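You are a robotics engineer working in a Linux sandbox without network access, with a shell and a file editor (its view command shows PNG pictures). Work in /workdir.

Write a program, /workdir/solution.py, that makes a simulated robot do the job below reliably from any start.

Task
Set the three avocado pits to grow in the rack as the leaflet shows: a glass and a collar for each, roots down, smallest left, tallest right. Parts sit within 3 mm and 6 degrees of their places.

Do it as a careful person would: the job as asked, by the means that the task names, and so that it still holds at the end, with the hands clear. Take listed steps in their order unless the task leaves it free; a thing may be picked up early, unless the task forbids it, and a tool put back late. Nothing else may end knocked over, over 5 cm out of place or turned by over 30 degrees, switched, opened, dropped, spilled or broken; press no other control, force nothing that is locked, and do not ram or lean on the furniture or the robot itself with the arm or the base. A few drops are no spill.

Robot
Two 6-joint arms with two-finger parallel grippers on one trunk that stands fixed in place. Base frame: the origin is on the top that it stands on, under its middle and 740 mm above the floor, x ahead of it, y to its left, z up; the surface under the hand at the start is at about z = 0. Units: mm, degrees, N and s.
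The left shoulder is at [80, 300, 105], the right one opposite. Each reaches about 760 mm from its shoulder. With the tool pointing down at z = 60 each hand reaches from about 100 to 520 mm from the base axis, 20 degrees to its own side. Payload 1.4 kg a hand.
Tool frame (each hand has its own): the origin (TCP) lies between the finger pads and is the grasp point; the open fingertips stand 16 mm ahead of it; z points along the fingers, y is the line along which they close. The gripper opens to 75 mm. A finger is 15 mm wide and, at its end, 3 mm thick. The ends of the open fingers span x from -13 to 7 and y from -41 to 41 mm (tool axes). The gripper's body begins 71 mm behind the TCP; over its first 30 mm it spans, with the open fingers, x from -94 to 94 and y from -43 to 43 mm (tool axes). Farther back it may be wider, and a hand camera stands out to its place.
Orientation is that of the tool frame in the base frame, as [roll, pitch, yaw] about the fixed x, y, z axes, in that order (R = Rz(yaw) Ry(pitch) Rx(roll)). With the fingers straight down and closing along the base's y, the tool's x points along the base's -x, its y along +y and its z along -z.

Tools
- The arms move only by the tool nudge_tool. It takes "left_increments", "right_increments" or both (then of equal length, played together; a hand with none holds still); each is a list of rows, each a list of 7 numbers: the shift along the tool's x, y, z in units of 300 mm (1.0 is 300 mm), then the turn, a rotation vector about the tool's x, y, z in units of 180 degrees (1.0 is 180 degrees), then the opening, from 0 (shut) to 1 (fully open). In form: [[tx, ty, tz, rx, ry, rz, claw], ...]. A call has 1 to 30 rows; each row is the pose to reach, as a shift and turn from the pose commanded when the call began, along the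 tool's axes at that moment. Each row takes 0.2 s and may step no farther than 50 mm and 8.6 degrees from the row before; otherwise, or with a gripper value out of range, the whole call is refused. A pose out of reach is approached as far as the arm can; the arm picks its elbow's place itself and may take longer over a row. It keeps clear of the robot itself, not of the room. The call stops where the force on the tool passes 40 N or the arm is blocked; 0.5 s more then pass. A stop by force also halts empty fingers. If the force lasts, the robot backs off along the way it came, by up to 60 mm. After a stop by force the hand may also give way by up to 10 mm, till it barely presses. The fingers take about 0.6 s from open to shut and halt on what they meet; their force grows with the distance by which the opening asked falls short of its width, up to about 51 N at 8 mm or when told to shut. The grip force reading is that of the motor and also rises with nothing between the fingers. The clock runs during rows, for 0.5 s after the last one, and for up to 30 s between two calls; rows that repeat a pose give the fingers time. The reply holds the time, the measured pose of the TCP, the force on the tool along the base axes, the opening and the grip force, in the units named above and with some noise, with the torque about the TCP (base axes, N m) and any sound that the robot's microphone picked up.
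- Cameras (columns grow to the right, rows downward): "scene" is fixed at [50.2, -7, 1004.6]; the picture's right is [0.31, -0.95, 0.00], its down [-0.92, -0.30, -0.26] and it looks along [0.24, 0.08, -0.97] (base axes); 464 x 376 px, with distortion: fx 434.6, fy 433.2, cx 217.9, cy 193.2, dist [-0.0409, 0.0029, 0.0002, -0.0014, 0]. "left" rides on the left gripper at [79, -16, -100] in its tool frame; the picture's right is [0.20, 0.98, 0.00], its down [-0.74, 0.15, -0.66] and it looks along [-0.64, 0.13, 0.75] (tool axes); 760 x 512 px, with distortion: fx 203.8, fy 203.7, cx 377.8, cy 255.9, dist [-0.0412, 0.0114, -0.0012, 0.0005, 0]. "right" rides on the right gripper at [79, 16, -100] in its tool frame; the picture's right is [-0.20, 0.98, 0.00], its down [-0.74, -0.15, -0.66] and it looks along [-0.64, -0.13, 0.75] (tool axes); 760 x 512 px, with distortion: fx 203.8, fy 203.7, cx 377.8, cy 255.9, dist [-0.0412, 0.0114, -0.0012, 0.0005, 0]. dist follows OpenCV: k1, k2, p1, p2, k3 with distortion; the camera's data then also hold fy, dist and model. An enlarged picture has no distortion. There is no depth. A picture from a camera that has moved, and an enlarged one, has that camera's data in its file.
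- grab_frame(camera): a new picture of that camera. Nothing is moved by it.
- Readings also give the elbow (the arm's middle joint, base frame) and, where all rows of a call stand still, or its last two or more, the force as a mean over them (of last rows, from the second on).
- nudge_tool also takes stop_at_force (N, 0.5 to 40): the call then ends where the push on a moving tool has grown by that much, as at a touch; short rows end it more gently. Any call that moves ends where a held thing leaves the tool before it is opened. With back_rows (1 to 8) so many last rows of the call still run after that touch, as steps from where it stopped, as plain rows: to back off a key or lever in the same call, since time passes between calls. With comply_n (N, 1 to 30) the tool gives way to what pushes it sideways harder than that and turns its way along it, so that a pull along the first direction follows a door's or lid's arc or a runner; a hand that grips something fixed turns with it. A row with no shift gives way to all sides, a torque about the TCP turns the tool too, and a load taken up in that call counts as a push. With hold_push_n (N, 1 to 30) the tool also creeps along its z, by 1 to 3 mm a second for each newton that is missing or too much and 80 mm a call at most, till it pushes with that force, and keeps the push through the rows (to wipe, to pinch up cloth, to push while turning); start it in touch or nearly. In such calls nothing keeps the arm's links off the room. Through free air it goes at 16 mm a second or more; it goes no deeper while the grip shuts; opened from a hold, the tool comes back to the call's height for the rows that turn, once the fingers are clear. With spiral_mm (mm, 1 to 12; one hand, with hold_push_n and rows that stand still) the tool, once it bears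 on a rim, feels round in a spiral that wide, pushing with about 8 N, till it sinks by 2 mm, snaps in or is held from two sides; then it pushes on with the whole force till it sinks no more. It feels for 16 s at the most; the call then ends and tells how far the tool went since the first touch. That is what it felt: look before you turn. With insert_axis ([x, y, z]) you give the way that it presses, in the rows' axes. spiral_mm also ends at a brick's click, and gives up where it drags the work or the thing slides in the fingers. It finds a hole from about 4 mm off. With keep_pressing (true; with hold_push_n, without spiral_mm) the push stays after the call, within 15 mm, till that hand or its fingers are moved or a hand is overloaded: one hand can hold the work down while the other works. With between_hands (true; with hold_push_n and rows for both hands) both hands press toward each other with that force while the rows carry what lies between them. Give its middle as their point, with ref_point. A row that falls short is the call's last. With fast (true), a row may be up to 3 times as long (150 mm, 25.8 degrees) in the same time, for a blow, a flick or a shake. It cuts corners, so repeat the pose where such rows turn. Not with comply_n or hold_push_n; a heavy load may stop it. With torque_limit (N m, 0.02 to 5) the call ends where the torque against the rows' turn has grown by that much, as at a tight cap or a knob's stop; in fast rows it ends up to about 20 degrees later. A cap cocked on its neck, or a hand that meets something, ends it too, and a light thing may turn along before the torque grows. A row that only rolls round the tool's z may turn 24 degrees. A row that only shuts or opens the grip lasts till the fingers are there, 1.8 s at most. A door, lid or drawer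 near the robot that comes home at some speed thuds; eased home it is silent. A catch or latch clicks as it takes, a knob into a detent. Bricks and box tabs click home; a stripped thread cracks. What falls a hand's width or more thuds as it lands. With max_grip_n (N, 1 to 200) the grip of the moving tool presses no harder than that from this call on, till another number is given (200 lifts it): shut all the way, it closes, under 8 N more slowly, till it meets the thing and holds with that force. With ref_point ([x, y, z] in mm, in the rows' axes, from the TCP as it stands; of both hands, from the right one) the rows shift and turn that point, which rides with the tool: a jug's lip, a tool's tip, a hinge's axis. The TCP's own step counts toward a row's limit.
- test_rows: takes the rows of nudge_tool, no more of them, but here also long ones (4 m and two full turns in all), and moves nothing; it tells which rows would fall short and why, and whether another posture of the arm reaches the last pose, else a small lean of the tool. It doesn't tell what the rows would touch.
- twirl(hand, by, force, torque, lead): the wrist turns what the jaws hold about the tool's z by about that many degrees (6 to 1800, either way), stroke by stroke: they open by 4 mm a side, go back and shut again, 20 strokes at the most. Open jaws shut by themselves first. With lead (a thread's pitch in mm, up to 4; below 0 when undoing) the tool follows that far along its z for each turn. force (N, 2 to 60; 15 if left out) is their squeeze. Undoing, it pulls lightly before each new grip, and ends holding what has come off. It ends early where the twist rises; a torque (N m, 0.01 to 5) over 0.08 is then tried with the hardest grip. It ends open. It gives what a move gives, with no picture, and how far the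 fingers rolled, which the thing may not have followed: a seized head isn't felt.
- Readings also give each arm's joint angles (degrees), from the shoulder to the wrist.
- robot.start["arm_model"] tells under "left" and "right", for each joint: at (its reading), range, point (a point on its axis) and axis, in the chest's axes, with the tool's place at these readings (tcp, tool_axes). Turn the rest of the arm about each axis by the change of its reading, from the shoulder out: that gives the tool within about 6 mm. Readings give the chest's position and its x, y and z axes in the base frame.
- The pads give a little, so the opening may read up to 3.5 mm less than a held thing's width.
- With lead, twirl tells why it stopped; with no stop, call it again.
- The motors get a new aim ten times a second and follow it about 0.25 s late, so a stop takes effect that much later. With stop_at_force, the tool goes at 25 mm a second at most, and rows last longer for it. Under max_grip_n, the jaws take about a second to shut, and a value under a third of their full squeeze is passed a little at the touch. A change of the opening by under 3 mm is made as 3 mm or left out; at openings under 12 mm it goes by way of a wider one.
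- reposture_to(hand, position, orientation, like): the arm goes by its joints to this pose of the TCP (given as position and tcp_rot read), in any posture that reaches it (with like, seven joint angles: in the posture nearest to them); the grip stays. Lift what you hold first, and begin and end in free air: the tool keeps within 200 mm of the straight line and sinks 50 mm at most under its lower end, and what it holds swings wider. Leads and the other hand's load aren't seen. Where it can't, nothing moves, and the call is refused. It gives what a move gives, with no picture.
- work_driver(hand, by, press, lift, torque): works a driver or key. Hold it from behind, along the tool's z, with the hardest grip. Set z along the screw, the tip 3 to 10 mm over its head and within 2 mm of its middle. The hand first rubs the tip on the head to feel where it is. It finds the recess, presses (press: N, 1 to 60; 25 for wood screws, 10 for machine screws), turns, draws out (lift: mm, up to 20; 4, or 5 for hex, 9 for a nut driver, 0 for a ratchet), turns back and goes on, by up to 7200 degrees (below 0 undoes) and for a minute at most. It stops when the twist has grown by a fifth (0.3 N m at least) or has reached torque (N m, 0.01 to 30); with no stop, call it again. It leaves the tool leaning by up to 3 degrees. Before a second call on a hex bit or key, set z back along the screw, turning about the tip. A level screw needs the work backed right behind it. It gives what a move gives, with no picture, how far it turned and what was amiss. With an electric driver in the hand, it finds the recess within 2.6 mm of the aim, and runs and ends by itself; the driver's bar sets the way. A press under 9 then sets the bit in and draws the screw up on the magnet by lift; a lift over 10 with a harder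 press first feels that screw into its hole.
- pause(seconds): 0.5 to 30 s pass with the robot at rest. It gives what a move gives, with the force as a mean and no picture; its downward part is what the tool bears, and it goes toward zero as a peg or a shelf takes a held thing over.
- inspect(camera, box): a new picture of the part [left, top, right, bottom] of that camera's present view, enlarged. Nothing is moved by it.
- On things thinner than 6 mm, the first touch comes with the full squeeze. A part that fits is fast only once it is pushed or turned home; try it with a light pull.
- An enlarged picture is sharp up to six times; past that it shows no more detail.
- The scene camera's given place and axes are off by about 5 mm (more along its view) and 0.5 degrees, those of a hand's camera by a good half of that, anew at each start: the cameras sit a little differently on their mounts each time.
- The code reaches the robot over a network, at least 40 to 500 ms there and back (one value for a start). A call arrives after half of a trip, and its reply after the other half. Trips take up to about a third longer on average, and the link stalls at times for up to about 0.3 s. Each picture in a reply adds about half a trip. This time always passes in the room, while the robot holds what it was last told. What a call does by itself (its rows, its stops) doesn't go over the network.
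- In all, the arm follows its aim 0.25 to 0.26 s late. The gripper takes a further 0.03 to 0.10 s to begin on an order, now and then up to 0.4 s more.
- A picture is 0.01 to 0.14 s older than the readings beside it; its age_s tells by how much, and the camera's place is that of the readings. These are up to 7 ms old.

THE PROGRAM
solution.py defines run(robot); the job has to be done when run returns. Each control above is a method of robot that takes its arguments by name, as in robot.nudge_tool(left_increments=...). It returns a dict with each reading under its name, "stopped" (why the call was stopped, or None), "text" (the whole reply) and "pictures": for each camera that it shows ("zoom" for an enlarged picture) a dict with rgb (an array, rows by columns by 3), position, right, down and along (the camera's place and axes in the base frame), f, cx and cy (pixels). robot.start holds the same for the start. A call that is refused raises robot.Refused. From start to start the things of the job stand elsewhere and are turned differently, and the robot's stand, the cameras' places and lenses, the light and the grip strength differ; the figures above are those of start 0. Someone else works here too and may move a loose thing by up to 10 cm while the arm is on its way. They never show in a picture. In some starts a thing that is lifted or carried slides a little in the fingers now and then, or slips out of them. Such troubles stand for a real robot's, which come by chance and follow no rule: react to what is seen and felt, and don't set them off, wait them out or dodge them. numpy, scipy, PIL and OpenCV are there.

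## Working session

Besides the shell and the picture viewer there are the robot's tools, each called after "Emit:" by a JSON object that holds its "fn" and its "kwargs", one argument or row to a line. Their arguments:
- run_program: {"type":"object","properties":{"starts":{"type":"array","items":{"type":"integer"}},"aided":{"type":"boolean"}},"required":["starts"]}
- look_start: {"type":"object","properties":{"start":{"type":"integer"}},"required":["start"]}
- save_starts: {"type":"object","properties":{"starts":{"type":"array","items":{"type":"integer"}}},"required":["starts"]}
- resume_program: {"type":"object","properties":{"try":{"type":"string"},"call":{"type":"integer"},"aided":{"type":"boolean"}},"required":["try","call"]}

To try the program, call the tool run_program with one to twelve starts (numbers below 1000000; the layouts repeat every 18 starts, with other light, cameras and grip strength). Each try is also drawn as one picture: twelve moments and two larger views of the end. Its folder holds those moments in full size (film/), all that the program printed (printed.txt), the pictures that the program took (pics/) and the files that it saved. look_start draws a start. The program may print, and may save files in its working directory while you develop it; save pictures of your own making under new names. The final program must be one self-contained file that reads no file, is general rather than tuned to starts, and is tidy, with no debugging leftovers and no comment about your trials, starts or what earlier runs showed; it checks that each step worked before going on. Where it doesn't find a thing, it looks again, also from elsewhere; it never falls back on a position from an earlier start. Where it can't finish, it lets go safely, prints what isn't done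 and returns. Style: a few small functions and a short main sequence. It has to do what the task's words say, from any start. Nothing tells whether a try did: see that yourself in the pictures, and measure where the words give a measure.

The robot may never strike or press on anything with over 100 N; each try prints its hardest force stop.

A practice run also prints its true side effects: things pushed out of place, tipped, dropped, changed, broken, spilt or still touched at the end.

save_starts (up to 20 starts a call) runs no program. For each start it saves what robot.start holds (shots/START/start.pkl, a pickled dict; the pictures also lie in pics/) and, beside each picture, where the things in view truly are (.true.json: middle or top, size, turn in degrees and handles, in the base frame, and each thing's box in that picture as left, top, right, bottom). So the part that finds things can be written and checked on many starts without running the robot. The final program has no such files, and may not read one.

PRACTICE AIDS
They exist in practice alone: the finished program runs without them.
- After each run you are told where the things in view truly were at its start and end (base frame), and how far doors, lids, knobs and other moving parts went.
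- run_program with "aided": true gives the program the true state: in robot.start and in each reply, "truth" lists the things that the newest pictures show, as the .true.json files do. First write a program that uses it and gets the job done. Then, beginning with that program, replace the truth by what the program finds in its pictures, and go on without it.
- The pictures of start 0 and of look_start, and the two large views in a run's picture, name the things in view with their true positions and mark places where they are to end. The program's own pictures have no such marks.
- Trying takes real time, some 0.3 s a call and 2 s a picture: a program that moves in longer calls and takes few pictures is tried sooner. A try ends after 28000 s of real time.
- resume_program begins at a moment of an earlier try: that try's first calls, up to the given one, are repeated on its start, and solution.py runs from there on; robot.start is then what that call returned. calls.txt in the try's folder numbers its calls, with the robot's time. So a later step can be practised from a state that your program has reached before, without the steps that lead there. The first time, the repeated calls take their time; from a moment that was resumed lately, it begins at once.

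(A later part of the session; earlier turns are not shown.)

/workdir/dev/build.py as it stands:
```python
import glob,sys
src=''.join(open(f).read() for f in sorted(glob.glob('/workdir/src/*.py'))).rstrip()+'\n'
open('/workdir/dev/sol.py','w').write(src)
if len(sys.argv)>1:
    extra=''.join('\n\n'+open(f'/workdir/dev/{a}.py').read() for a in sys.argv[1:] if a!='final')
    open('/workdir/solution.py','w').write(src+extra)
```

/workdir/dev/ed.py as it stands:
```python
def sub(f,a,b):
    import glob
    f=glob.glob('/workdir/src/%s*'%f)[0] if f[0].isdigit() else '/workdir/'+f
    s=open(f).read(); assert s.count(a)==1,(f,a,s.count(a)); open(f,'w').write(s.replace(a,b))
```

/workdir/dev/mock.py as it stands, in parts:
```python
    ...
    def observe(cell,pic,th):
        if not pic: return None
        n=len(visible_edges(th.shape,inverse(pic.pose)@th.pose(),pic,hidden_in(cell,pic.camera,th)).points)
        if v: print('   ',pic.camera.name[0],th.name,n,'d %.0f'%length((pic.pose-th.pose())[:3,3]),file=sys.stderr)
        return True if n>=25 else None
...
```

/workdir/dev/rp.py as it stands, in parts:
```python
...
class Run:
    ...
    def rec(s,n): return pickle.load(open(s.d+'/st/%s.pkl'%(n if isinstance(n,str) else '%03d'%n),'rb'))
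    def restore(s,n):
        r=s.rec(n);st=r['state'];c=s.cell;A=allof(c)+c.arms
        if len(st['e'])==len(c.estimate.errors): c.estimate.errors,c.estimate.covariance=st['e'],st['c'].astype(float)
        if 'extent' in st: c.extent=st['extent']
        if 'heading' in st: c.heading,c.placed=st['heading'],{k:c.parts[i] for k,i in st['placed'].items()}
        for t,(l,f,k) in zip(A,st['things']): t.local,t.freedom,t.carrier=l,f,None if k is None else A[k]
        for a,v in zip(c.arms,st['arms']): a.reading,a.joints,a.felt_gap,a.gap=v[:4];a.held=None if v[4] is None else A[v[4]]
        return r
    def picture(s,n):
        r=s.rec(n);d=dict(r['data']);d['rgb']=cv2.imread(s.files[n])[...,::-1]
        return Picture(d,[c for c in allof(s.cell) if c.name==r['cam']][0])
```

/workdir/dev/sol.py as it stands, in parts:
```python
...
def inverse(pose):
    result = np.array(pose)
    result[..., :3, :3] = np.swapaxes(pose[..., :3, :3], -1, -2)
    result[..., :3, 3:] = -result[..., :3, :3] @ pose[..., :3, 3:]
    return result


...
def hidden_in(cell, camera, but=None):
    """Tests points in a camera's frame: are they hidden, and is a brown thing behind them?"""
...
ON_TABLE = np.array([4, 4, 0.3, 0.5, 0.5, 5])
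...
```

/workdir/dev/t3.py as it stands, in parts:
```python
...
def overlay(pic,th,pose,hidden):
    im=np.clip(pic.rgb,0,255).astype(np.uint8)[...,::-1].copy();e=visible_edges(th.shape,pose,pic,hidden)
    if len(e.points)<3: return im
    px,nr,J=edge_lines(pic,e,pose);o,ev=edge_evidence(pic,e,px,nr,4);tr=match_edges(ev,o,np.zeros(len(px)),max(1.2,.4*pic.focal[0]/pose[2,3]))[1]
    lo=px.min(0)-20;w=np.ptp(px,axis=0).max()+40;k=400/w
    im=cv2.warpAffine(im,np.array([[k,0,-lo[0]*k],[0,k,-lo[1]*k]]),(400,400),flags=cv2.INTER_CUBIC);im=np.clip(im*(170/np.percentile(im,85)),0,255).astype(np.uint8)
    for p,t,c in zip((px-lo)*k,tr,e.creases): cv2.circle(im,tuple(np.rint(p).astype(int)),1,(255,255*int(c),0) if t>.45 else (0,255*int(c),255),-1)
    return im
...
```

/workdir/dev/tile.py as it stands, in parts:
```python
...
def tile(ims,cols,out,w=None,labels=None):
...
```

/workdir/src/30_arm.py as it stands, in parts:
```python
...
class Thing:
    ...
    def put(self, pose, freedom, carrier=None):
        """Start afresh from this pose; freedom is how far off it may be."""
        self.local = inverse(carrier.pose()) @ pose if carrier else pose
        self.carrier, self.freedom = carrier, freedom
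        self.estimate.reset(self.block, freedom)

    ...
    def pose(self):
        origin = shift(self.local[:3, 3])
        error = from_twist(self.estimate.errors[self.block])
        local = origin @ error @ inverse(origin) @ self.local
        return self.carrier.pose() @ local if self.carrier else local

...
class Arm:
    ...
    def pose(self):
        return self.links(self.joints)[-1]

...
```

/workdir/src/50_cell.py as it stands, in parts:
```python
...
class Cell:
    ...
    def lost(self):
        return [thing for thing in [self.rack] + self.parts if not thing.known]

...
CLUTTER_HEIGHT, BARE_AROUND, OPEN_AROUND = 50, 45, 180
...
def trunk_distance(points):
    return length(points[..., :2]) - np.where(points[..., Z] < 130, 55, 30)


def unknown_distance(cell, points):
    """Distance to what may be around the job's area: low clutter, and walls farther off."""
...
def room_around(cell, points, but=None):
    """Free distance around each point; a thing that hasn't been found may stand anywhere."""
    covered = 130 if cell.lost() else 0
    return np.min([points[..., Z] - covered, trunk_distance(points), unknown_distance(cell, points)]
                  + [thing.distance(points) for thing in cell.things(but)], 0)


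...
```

```bash
cd /workdir && cat dev/lg.py dev/rp.py dev/t3.py dev/tile.py; ls runs/014_start17 runs/014_start17/pics | head -20
```

```text
"""lg.py glob regex [from to]: compact log view"""
import sys,re,glob
for d in sorted(glob.glob('/workdir/runs/'+sys.argv[1])):
    print('==',d.split('/')[-1]);n=0
    for l in open(d+'/log.txt'):
        m=re.search(r'#(\d+)',l);n=int(m[1]) if m else n
        if len(sys.argv)>3 and not int(sys.argv[3])<=n<=int(sys.argv[4]): continue
        if re.search(sys.argv[2],l):
            l=re.sub(r'^ *\d+/ *\d+/ *\d+ +','',l.rstrip());l=re.sub(r"'|share |est-true |,","",l);l=re.sub(r'off \[[^]]*\]','',l);l=re.sub(r' +',' ',l).replace('[ ','[').replace(' ]',']');print(l[:200])
"""Load recorded pictures and states of a run."""
import pickle,glob,os,sys,json
import sol
from sol import *
from tile import tile
np.set_printoptions(precision=2,suppress=True,linewidth=170)
def allof(cell): return [cell.scene, cell.arms[0].camera, cell.arms[1].camera, cell.rack, cell.leaflet] + cell.parts
class Run:
    def __init__(s,d):
        s.d='/workdir/runs/'+d;s.start=pickle.load(open(s.d+'/st/start.pkl','rb'));s.cell=Cell(s)
        s.ns=sorted(int(os.path.basename(f)[:-4]) for f in glob.glob(s.d+'/st/*[0-9].pkl'))
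        s.files=dict(zip(s.ns,sorted(glob.glob(s.d+'/pics/*.png'),key=lambda f:int(os.path.basename(f).split('_')[0]))[3:]))
    def rec(s,n): return pickle.load(open(s.d+'/st/%s.pkl'%(n if isinstance(n,str) else '%03d'%n),'rb'))
    def restore(s,n):
        r=s.rec(n);st=r['state'];c=s.cell;A=allof(c)+c.arms
        if len(st['e'])==len(c.estimate.errors): c.estimate.errors,c.estimate.covariance=st['e'],st['c'].astype(float)
        if 'extent' in st: c.extent=st['extent']
        if 'heading' in st: c.heading,c.placed=st['heading'],{k:c.parts[i] for k,i in st['placed'].items()}
        for t,(l,f,k) in zip(A,st['things']): t.local,t.freedom,t.carrier=l,f,None if k is None else A[k]
        for a,v in zip(c.arms,st['arms']): a.reading,a.joints,a.felt_gap,a.gap=v[:4];a.held=None if v[4] is None else A[v[4]]
        return r
    def picture(s,n):
        r=s.rec(n);d=dict(r['data']);d['rgb']=cv2.imread(s.files[n])[...,::-1]
        return Picture(d,[c for c in allof(s.cell) if c.name==r['cam']][0])
"""Replay a run's pictures through the present vision code: t3.py run [what...]"""
from rp import *
import re,time
MID={'glass': 45, 'collar': 12, 'rack': 41, 'split pit': -12.6, 'budding pit': -9.6, 'leafy pit': 6.7}
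def overlay(pic,th,pose,hidden):
    im=np.clip(pic.rgb,0,255).astype(np.uint8)[...,::-1].copy();e=visible_edges(th.shape,pose,pic,hidden)
    if len(e.points)<3: return im
    px,nr,J=edge_lines(pic,e,pose);o,ev=edge_evidence(pic,e,px,nr,4);tr=match_edges(ev,o,np.zeros(len(px)),max(1.2,.4*pic.focal[0]/pose[2,3]))[1]
    lo=px.min(0)-20;w=np.ptp(px,axis=0).max()+40;k=400/w
    im=cv2.warpAffine(im,np.array([[k,0,-lo[0]*k],[0,k,-lo[1]*k]]),(400,400),flags=cv2.INTER_CUBIC);im=np.clip(im*(170/np.percentile(im,85)),0,255).astype(np.uint8)
    for p,t,c in zip((px-lo)*k,tr,e.creases): cv2.circle(im,tuple(np.rint(p).astype(int)),1,(255,255*int(c),0) if t>.45 else (0,255*int(c),255),-1)
    return im
def replay(d,show=lambda n,th:True,cb=None,upto=9999):
    R=Run(d);c=R.cell;A=allof(c)+c.arms;last=[None]*len(A);seen={};ims={}
    for m in re.finditer(r'#(\d+) \w ([a-z ]+?)(\d*) share',open(R.d+'/log.txt').read()): seen.setdefault(int(m[1]),[]).append((m[2],m[3]))
    fits=[];orig=sol.fit_outline
    def fo(*a): f=orig(*a);fits.append((f,a));return f
    sol.fit_outline=fo
    for n in R.ns:
        if n>upto: break
        r=R.rec(n);st=r['state']
        for a,v in zip(c.arms,st['arms']):
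            a.read({a.name+'_position':v[0][:3,3],a.name+'_tcp_rot':Rotation.from_matrix(v[0][:3,:3]).as_euler('xyz',degrees=True),a.name+'_finger_gap':v[2],a.name+'_contact_force':[0,0,0]})
        for i,(l,f,k) in enumerate(st['things']):
            if i<3: continue
            if l is None: A[i].forget()
            elif last[i] is None or not np.allclose(l,last[i]):
                A[i].put(l if k is None else A[k].pose()@l,f,None if k is None else A[k])
                if i==3 and r['truth']:
                    t=[t for t in R.start['truth'] if 'rack' in t['name']][0];P=shift(t['centre'][:2]+[0])@turn(Z,t['yaw'])
                    A[i].put(P@turn(Z,180*(P[:3,0]@l[:3,0]<0)),level_spread(.3,.3));A[i].freedom=f
            last[i]=l
        pic=R.picture(n)
        for name,idx in seen.get(n,[]):
            cand=[t for t in c.things() if t.name==name]
            if not cand: continue
            th=c.parts[int(idx)] if idx else min(cand,key=lambda t:(t.carrier not in c.arms)*999+length(pic.project(moved(inverse(pic.pose)@t.pose(),[(0,0,MID[name])]))[0]-pic.size/2))
            if not th.known: continue
            fits.clear();t0=time.time();sh=observe(c,pic,th);f,a=max(fits,key=lambda t:t[0].share)
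            if cb and f.count: cb(n,pic,th,a[2]@from_twist(f.offset),f,a[4],r)
            if show(n,th) and f.count:
                m=moved(th.pose(),[(0,0,MID[name])])[0];ts=[t for t in r['truth'] or [] if name.split()[0] in t['name']];tx=''
                if ts: t=min(ts,key=lambda t:length(t['centre']-m));tx='err %s tilt %.1f/%s'%(' '.join('%.1f'%x for x in m-t['centre']),tilt(th.pose()),t['tilt'])
                print(n,pic.camera.name[0],name[:5],'/'.join('%.2f'%t[0].share for t in fits),f.count,'off %.1f %.1f'%(length(f.offset[:3]),length(f.offset[3:5])),tx if name!='rack' else '')
                ims['%d%s %s %.2f'%(n,pic.camera.name[0],name[:5],f.share)]=overlay(pic,th,a[2]@from_twist(f.offset),a[4])
    sol.fit_outline=orig
    return R,ims
if __name__=='__main__':
    ns=[int(a) for a in sys.argv[2:] if a.isdigit()];ks=[a for a in sys.argv[2:] if not a.isdigit()]
    R,ims=replay(sys.argv[1],lambda n,th:(not ns or n in ns) and (not ks or any(k in th.name for k in ks)),upto=max(ns or [9999]))
    ks=list(ims)[:15];tile([ims[k] for k in ks],min(5,len(ks)),'view/a.png',w=360,labels=ks)
import sys,cv2,numpy as np
def tile(ims,cols,out,w=None,labels=None):
    w=w or max(i.shape[1] for i in ims)
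    ims=[cv2.resize(i,(w,int(round(i.shape[0]*w/i.shape[1]))),interpolation=cv2.INTER_AREA if w<i.shape[1] else cv2.INTER_CUBIC) for i in ims]
    h=max(i.shape[0] for i in ims)
    rows=(len(ims)+cols-1)//cols
    g=np.zeros((rows*h,cols*w,3),np.uint8)
    for k,i in enumerate(ims):
        i=i.copy()
        if labels: cv2.putText(i,str(labels[k]),(4,16),0,0.5,(0,255,255),1)
        g[k//cols*h:k//cols*h+i.shape[0],k%cols*w:k%cols*w+w]=i
    cv2.imwrite(out,g)
if __name__=='__main__':
    out,cols,w=sys.argv[1],int(sys.argv[2]),int(sys.argv[3])
    fs=sys.argv[4:]
    tile([cv2.imread(f) for f in fs],cols,out,w,[f.split('/')[-3][-7:]+'/'+f.split('/')[-1][:-4] if f.count('/')>1 else f for f in fs])
runs/014_start17:
calls.txt
film
film.png
log.txt
ov
pics
printed.txt
solution.py
st

runs/014_start17/pics:
000_left.json
000_left.png
000_right.json
000_right.png
000_scene.json
000_scene.png
004_left.json
004_left.png
```

```bash
cd /workdir/dev && cat > v1.py <<'E'
from rp import *
d=sys.argv[1];R=Run(d);ims=[];L=[]
for n in map(int,sys.argv[2:]):
    if n in R.files:
        g=glob.glob(R.d+'/ov/%03d_*.jpg'%n)
        ims.append(cv2.imread(g[0] if g else R.files[n]));L.append('%d %s'%(n,R.rec(n)['cam']))
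if os.path.exists('/workdir/view/a.png'): os.remove('/workdir/view/a.png')
tile(ims,min(3,len(ims)),'/workdir/view/a.png',w=600,labels=L)
E
python3 build.py; python3 v1.py 014_start1 15 17 19 22 23 24 25 48 49; python3 lg.py '014_start1' . 0 26 | cut -c1-160
```

```text
== 014_start1
#1 l first_look 21 at [308.6 180.5 348.2] err [-0.4 1.2 -1.] F [-0.6 0.1 -0.7] gap 74.9
#2 r first_look 21 at [310.2 -179.6 349.3] err [1.2 -0.3 0.1] F [-0.1 0.5 -1.] gap 74.9
#7 r rack [0.99] n 243 [11.9 -9.9 0.] tilt 0.5/0
#7 s rack [0.99] n 321 [10. -8.3 0.] tilt 0.2/0
IDENT #7 [278. -186.] 1 [554.] rack tilt 0
#8 l rack [1.00] n 74 [9.7 -6.7 0.] tilt 0.2/0
#10 r rack [0.99] n 244 [9.5 -6.7 0.] tilt 0.2/0
#12 s rack [1.00] n 321 [9.2 -6.5 0.] tilt 0.2/0
#14 l rack [0.96] n 74 [9.2 -6.4 0.] tilt 0.2/0
#16 r rack [0.99] n 245 [9.2 -6.5 0.] tilt 0.2/0
#18 s rack [1.00] n 321 [9. -6.4 0.] tilt 0.3/0
#21 r leafy pit8 [1.00] n 109 [10. -4. 0.7] tilt 90.2/90
#21 s leafy pit8 [0.99] n 110 [10.9 -4.3 0.7] tilt 90.0/90
IDENT #21 [446. -384.] 24 [146. 185. 224.] leafy pit tilt 90
#23 s split pit6 [1.00] n 80 [11.9 -8.4 0.5] tilt 89.5/90
#23 r split pit6 [0.00] n 0 [11.9 -8.4 0.5] tilt 89.5/90
IDENT #23 [338. -366.] 23 [81. 22.] split pit tilt 90
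IDENT #25 [266. -450.] 22 [0.] rejected budding pit
```

View /workdir/view/a.png

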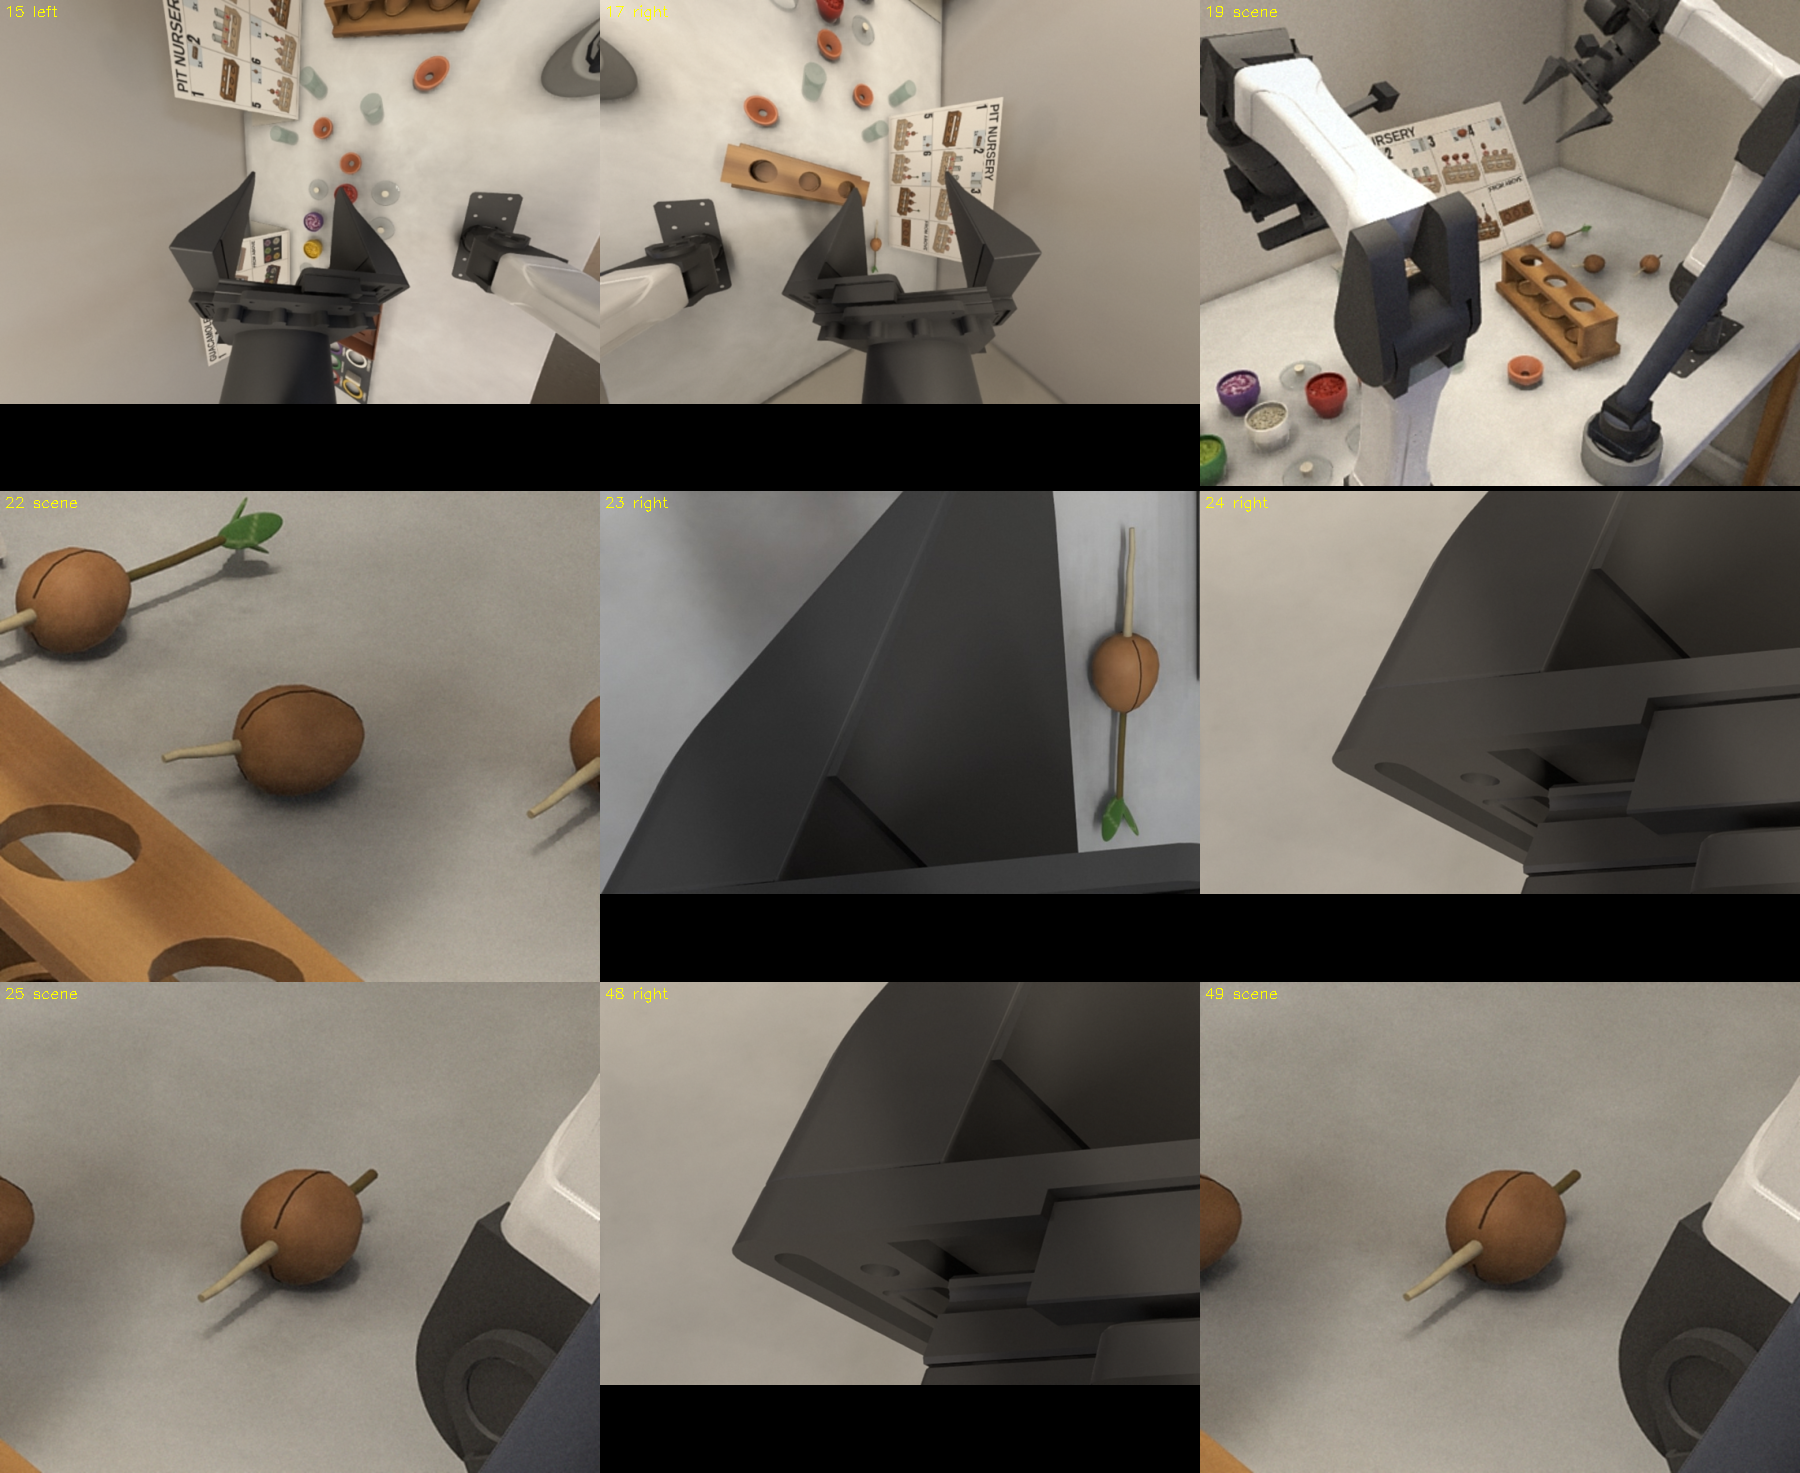

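```bash
cd /workdir/dev && python3 lg.py '014_start17' 'collar|SETB|at \[' 26 90 | cut -c1-130;  python3 lg.py '014_start3' 'collar|SETB|at \[' 26 60 | cut -c1-130; python3 v1.py 014_start17 28 29 30 31 86 87 88 89 95; cat mock.py | head -70
```

```text
== 014_start17
#27 s collar5 [0.89] n 119 [5.8 6. -0.] tilt 0.6/0
#27 l collar5 [0.82 0.83 0.83] n 126 [5.6 5.9 -0.1] tilt 0.9/0
IDENT #27 [146. 42.] 1 [140.] collar tilt 1
#29 l collar4 [0.81 0.81 0.82] n 125 [6.2 5.6 -0.1] tilt 0.6/0
#29 s collar4 [0.00] n 0 [6.2 5.6 -0.1] tilt 0.6/0
IDENT #29 [170. 180.] 1 [64.] collar tilt 1
IDENT #31 [308. 288.] 1 [39.] rejected collar
IDENT #32 [206. 636.] 1 [-134.] rejected collar
#44 s collar3 [0.92] n 57 [6.3 5.7 -0.] tilt 0.4/0
#44 l collar3 [0.00] n 0 [6.3 5.7 -0.] tilt 0.4/0
IDENT #44 [308. 288.] 1 [48.] collar tilt 0
#59 r travel 17 at [328.1 -98.9 226.] err [-0.7 1.6 0.5] F [-0.4 -0.9 -1.1] gap 75.0
#60 r travel 17 at [330.3 22.9 141.5] err [-1.2 0.5 0.9] F [0.9 1.6 0.8] gap 75.0
#62 r travel 24 at [193.1 -90.2 124.7] err [1.7 -1.8 -1.6] F [1.2 1.7 0.8] gap 75.0
#64 s collar3 [0.97] n 57 [6. 4.7 -0.] tilt 0.5/0
#64 s collar4 [0.00] n 0 [5.2 5.1 -0.1] tilt 0.6/0
#64 s collar5 [0.95] n 122 [4.7 5.1 0.2] tilt 0.9/0
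#71 l collar4 [0.83 0.80 0.76] n 126 [5.2 5.2 -0.2] tilt 0.9/0
#72 s collar4 [0.00] n 0 [5.2 5.2 -0.2] tilt 0.9/0
#80 r travel 17 at [318.3 -296.8 475.7] err [-3.3 0.3 -1.4] F [0. 1. -0.9] gap 75.0
#81 l travel 22 at [303.6 242.2 133.1] err [-1.8 -1.4 -1.4] F [0.4 -0.2 1.3] gap 62.0
#82 s collar3 [0.00] n 0 [5.7 4.6 -0.] tilt 0.4/0
#82 s collar4 [0.00 0.00 0.00] n 34 [5.2 5.2 -0.2] tilt 1.0/0
#82 s collar5 [0.96] n 122 [4.6 5. 0.3] tilt 0.9/0
#87 l collar3 [0.78 0.84 0.84] n 67 [4.6 5.3 -0.2] tilt 0.5/0
#88 s collar3 [0.00] n 0 [4.6 5.3 -0.2] tilt 0.5/0
#89 s collar4 [0.00 0.00 0.00] n 32 [4. 5.3 -0.2] tilt 1.0/0
SETBACK #89 the collar isnt where it was
SETBACK #89 no free path for the left arm
SETBACK #89 no free path for the left arm
== 014_start3
#27 s collar5 [0.90] n 120 [6.1 3.1 -0.] tilt 0.7/0
#27 l collar5 [0.80 0.80 0.82] n 124 [5.3 2.4 -0.] tilt 1.0/0
IDENT #27 [128. 48.] 1 [148.] collar tilt 1
#29 l collar4 [0.80 0.80 0.74] n 124 [6.4 2.1 -0.1] tilt 0.6/0
#29 s collar4 [0.00] n 0 [6.4 2.1 -0.1] tilt 0.6/0
IDENT #29 [140. 156.] 1 [57.] collar tilt 1
#31 l collar3 [0.92] n 124 [7.5 1.2 -0.1] tilt 0.6/0
#31 r collar3 [0.91] n 116 [7.4 1.6 -0.] tilt 0.9/0
IDENT #31 [464. 162.] 1 [168.] collar tilt 1
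#38 r travel 24 at [356.5 -205.5 161.8] err [-2.9 0.6 1.1] F [0.2 -0.4 0.8] gap 75.0
#40 l travel 10 at [225. 83.4 140.7] err [-0.8 -0.3 -3.] F [0.7 -0.1 0.8] gap 75.0
#42 s collar3 [0.65 0.68 0.69] n 51 [5.5 1.4 0.2] tilt 1.0/0
#42 s collar4 [0.00] n 0 [5.1 2.3 -0.1] tilt 0.7/0
#42 s collar5 [0.96] n 120 [4.8 1.8 0.] tilt 1.0/0
#46 l collar4 [0.77 0.79 0.79] n 125 [5.3 2. -0.1] tilt 0.8/0
#47 r collar4 [0.94] n 106 [5.4 2. 0.1] tilt 0.9/0
#48 s collar4 [0.00] n 0 [5.4 2. 0.1] tilt 0.9/0
#52 r travel 16 at [321.8 -294.9 477.3] err [0.7 3.8 -2.1] F [0.3 0. 0.3] gap 75.0
#53 l travel 19 at [305.2 142.6 136.5] err [0.9 -1.2 1.8] F [-1.7 0.2 -2.4] gap 62.0
#54 s collar3 [0.73 0.71 0.70] n 64 [5.2 1. 0.2] tilt 1.2/0
#54 s collar4 [0.00 0.05 0.00] n 29 [5.5 1.9 0.1] tilt 0.9/0
#54 s collar5 [0.96] n 119 [4.8 1.5 -0.] tilt 1.0/0
#59 s collar4 [0.07 0.07 0.07] n 27 [5.5 1.9 0.1] tilt 0.9/0
SETBACK #59 the collar isnt where it was
SETBACK #59 no free path for the left arm
SETBACK #59 no free path for the left arm
"""Kinematic mock with oracle vision: mock.py LAYOUTS [move] [v]"""
import sys,pickle,json,time,os,glob,io,contextlib
import sol,warnings;warnings.simplefilter("ignore",UserWarning)
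from sol import *
np.set_printoptions(precision=0,suppress=True,linewidth=170)
def truth(s,rng):
    ts={(t['name'],tuple(t['centre'])):t for f in glob.glob(f'/workdir/shots/{s}/pics/*.true.json') for t in json.load(open(f))['things']}.values()
    W=[]
    for t in ts:
        n,c=t['name'],t['centre']
        if 'rack' in n: W.append(['rack',shift(c[:2]+[0])@turn(Z,t['yaw'])])
        elif n=='pit nursery leaflet': W.append(['leaflet',shift(c[:2]+[0])@turn(Z,t['yaw'])@slide(Y,-76)])
        elif n=='tall glass' or n=='pit collar': W.append([n.split()[1],shift(c[:2]+[0])])
        elif 'avoc' in n:
            k=n.split()[0];W.append([k+' pit',shift(c[:2]+[17.7])@turn(Z,rng.uniform(-125,-55))@turn(Y,90)@slide(Z,dict(leafy=-6.7,budding=9.6,split=12.6)[k])])
    rack=[w[1] for w in W if w[0]=='rack'][0]
    for n,k in [('leaflet',1),('glass',3),('collar',3),('split pit',1),('budding pit',1),('leafy pit',1)]:
        while sum(w[0]==n for w in W)<k:
            if n=='leaflet': W.append([n,shift([520,rack[1,3]+50,0])@turn(Z,-90)]);continue
            p=np.array([rng.uniform(130,420),rack[1,3]+rng.uniform(150,300)*(-1 if 'pit' in n else 1),17.7*('pit' in n)])
            if min(length(w[1][:3,3]-p) for w in W)>90 and rack_distance(moved(inverse(rack),[p]))[0]>50: W.append([n,shift(p)@(turn(Z,-90)@turn(Y,90) if 'pit' in n else np.eye(4))])
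    return W
def mock(s,seed=0,move=False,v=False):
    rng=np.random.default_rng(seed*18+s);W=truth(s,rng);st=pickle.load(open(f'/workdir/shots/{s}/start.pkl','rb'));C=[];ev=[]
    shapes={k.name:k.shape for k in kinds_in_order()};shapes.update(rack=rack_shape(),leaflet=leaflet_shape())
    if move:
        for w in W:
            for _ in range(100*(w[0] not in('leaflet','rack'))):
                a=rng.uniform(0,6.3);P=shift(rng.uniform(40,100)*np.array([np.cos(a),np.sin(a),0]))@w[1];P[:3,:3]=turn(Z,rng.uniform(-40,40))[:3,:3]@P[:3,:3]
                b=shapes[w[0]].balls;c=moved(P,b[:,:3])
                if all((shapes[o[0]].distance(moved(inverse(o[1]),c))-b[:,3]).min()>22 for o in W if o is not w) and P[0,3]>110 and min(length(P[:2,3]-(60,y)) for y in(300,-300))>130: w[1]=P;break
    class R:
        start=st;n=0;pics=0;rows=0;Refused=ValueError;r={k:v for k,v in st.items() if k.startswith(('left','right'))};worst=(99,)
        def nudge_tool(s,**k):
            R.n+=1;h='left' if 'left_increments' in k else 'right';rows=np.array(k[h+'_increments']);assert len(rows)<=30;R.rows+=len(rows);arm=C[0].arms[h=='right']
            T=shift(s.r[h+'_position']);T[:3,:3]=Rotation.from_euler('xyz',s.r[h+'_tcp_rot'],degrees=True).as_matrix()
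            P=from_twist(np.vstack([np.zeros(6),rows[:,:6]*spread(300,180)]));d=twist_between(P[:-1],P[1:]);assert length(d[:,:3]).max()<50 and length(d[:,3:]).max()<8.6
            q=joints_for(arm.side,inverse(arm.foot)@T@P)
            if R.n>2 and joint_margin(q).min()<-1.5: ev.append('LIMIT%.0f'%joint_margin(q).min())
            if all(p.known for p in C[0].parts):
                near=min(C[0].parts,key=lambda p:p.distance((T@P)[:,:3,3]).min());cs,rs=arm.balls(q,max(arm.gap,arm.felt_gap));o=C[0].other(arm)
                room=np.min([cs[...,Z],ball_distance(cs,*o.balls(o.joints,75))]+[t.distance(cs) for t in C[0].things(near)],0)-rs
                R.worst=min(R.worst,(round(room[:,2:].min()),sys._getframe(4).f_code.co_name,len(C[0].placed)))
            T=T@P[-1];s.r[h+'_position']=T[:3,3];s.r[h+'_tcp_rot']=Rotation.from_matrix(T[:3,:3]).as_euler('xyz',degrees=True)
            if rows[-1,6]: s.r[h+'_finger_gap']=rows[-1,6]*75
            elif 'max_grip_n' in k: s.r[h+'_finger_gap']-=22
            return dict(s.r,stopped=None)
        def grab_frame(s,camera): R.pics+=1;return st
        def inspect(s,camera,box): R.pics+=1;return {'pictures':{'zoom':st['pictures'][camera]}}
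    def observe(cell,pic,th):
        if not pic: return None
        n=len(visible_edges(th.shape,inverse(pic.pose)@th.pose(),pic,hidden_in(cell,pic.camera,th)).points)
        if v: print('   ',pic.camera.name[0],th.name,n,'d %.0f'%length((pic.pose-th.pose())[:3,3]),file=sys.stderr)
        return True if n>=25 else None
    def find(cell,pictures,colour):
        for th in [t for t in cell.lost() if t.shape.colour==colour]+[cell.leaflet]:
            for w in W:
                if not th.known and w[0]==th.name and not any(length((t.pose()-w[1])[:3,3])<5 for t in cell.things()) and len(w)==2:
                    th.put(w[1],ON_TABLE)
                    if th is not cell.leaflet: cell.extent=np.maximum(cell.extent,(outline_points(th)@BEARINGS.T).max(0))
    def mk(r): C.append(Cell(r));return C[0]
    def pk(cell,arm,part,grip):
        ev.append('%s%s%.0f'%(arm.name[0].upper(),part.name[0],np.degrees(np.arctan2(-grip[2,0],-grip[2,2]))));w=min(W,key=lambda w:length((w[1]-part.pose())[:3,3]));pick(cell,arm,part,grip);w.append(1)
    def ps(cell,k): p=plan_step(cell,k);ev.append('%.0f:'%p.cost);return p
    sol.plan_step=ps
    def pd(*a): put_down(*a);ev.append('DOWN')
    def sb(s,*a): Exception.__init__(s,*a);ev.append('<%s>'%a[0])
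    Setback.__init__=sb
    sol.observe,sol.find,sol.Cell,sol.pick,sol.put_down=observe,find,mk,pk,pd
    sol.likely_poses=lambda c,p,sh:[[c.leaflet.pose()]];sol.lettering=lambda c,p,side:bool(lettering(c,p,side))*(2 if side<0 else -.8)
```

View /workdir/view/a.png

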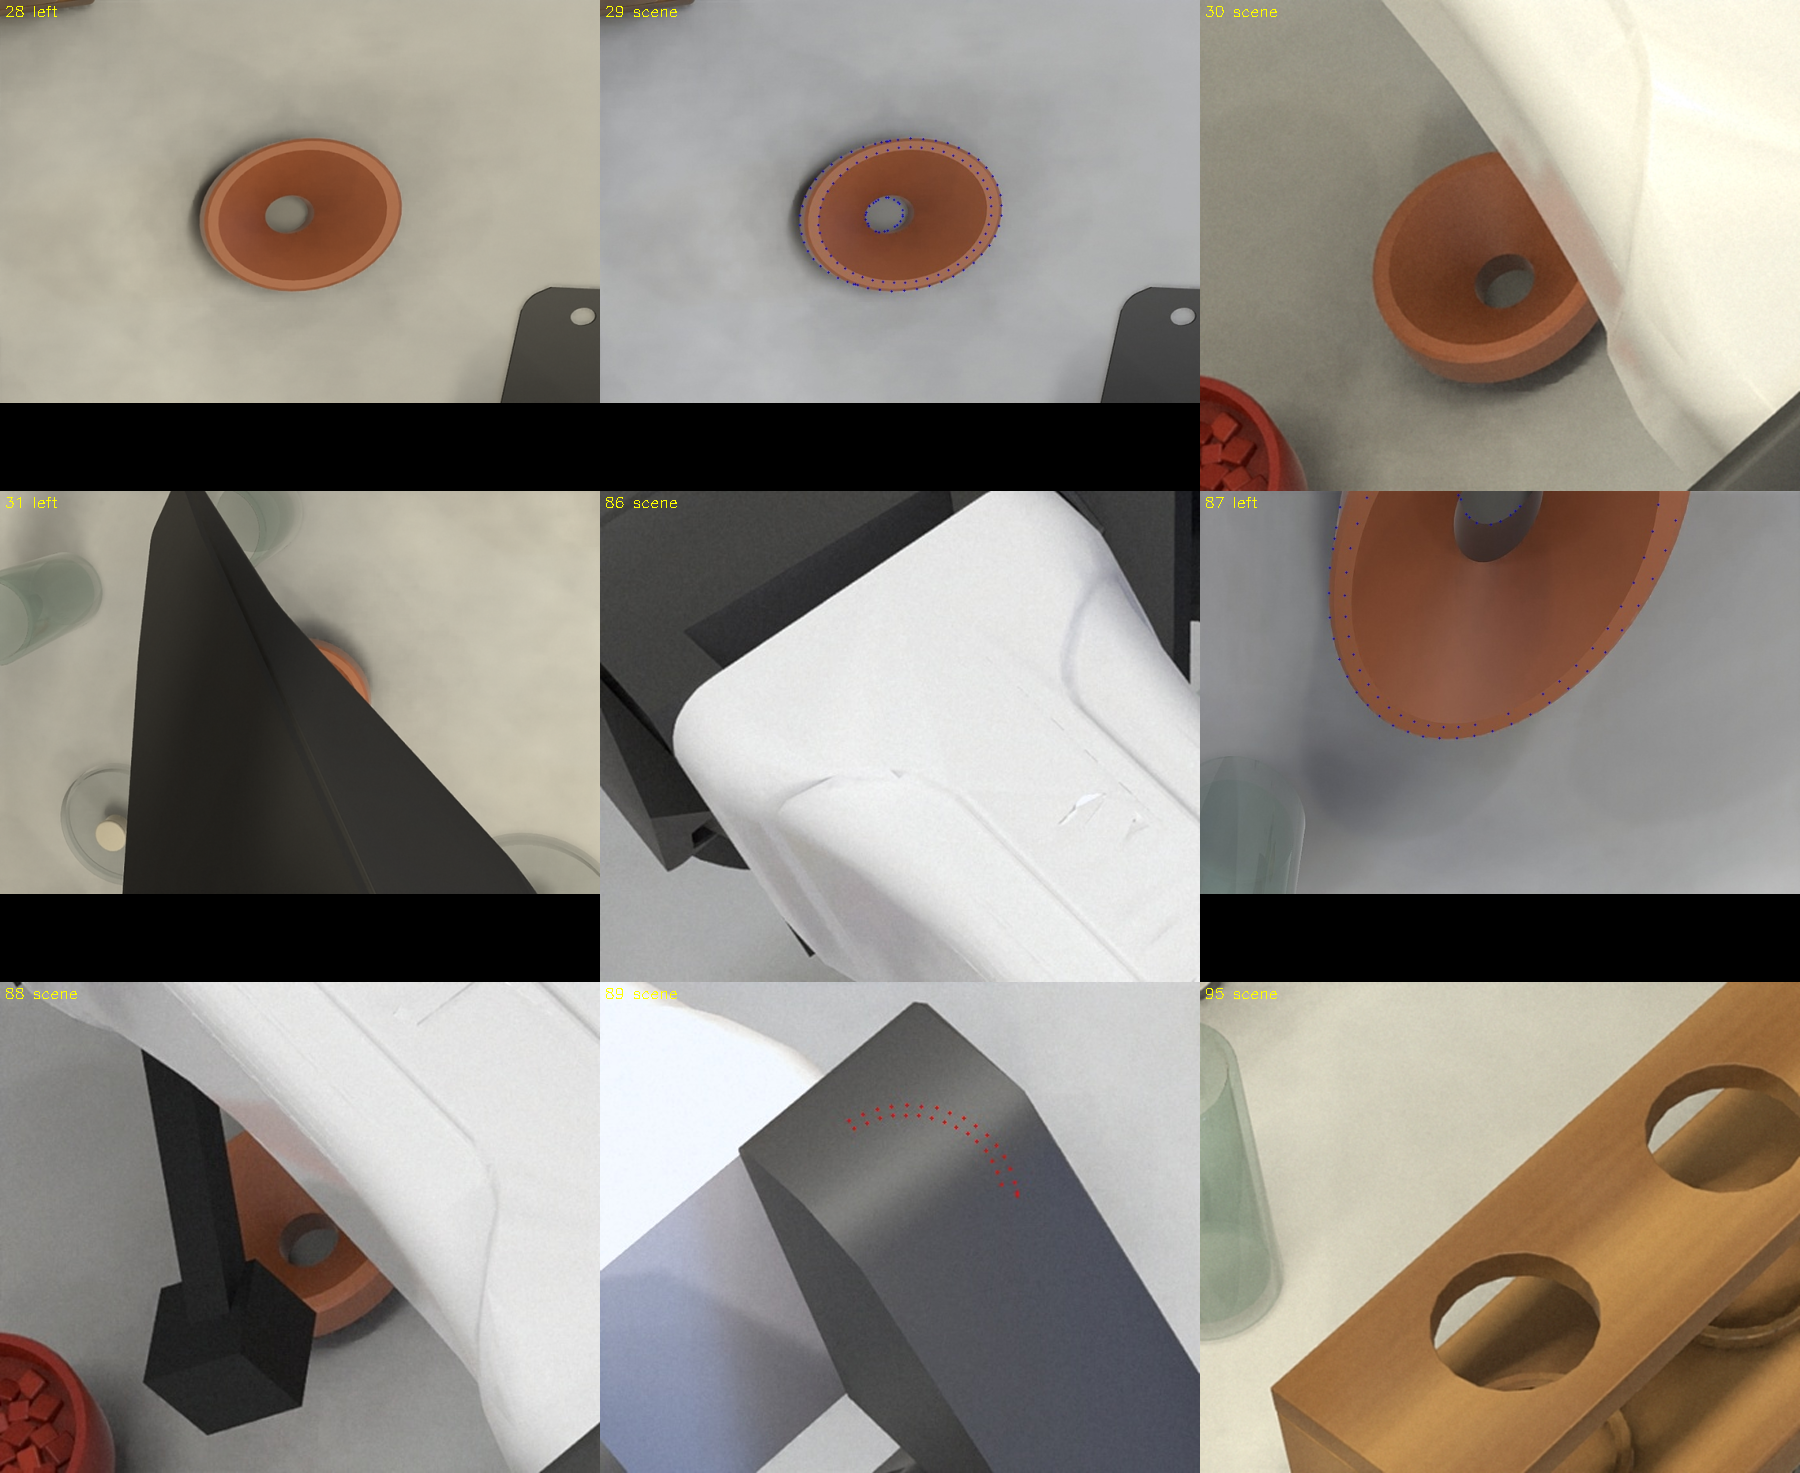

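```bash
cd /workdir/dev && cat > e.py <<'E'
from ed import sub
sub('50','''def room_around(cell, points, but=None):
    """Free distance around each point; a thing that hasn't been found may stand anywhere."""
    covered = 130 if cell.lost() else 0
    return np.min([points[..., Z] - covered, trunk_distance(points), unknown_distance(cell, points)]
''','''def room_around(cell, points, but=None):
    return np.min([points[..., Z], trunk_distance(points), unknown_distance(cell, points)]
''')
sub('50','''    room[..., hand:] = np.minimum(room[..., hand:], own)
''','''    room[..., hand:] = np.minimum(room[..., hand:], own)
    if cell.lost():
        room[..., upper:] = np.minimum(room[..., upper:], centres[..., upper:, Z] - LOST_HEIGHT)
''')
sub('50','''    With a part given, it is the room for handling that part with the other arm parked.
''','''    With a part given, it is the room for handling that part with the other arm parked.
    A thing that hasn't been found may stand anywhere.
''')
sub('50','CLUTTER_HEIGHT, BARE_AROUND, OPEN_AROUND = 50, 45, 180','LOST_HEIGHT, CLUTTER_HEIGHT, BARE_AROUND, OPEN_AROUND = 130, 50, 45, 180')
sub('60','misses < radii + 3) &','misses < 1.15 * radii + 2) &')
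sub('60','return found if fit.count else None','return found if found or fit.count > 50 else None')
E
grep -c LOST_HEIGHT ../src/50_cell.py || python3 e.py; python3 build.py
cat > v2.py <<'E'
from t3 import *
R=Run('014_start17');ims=[]
for n,k,m in [(28,4,64),(26,5,64),(27,5,64),(71,4,72)]:
    R.restore(m);loc=R.cell.parts[k].pose();R.restore(n);c=R.cell;th=c.parts[k];th.put(loc,ON_TABLE);pic=R.picture(n)
    print(observe(c,pic,th));ims.append(cv2.resize(overlay(pic,th,inverse(pic.camera.pose())@th.pose(),hidden_in(c,pic.camera,th)),(800,800),interpolation=cv2.INTER_CUBIC))
tile(ims,2,'/workdir/view/a.png',w=700)
E
rm -f ../view/a.png; python3 v2.py
```

```text
0
True
True
True
True
```

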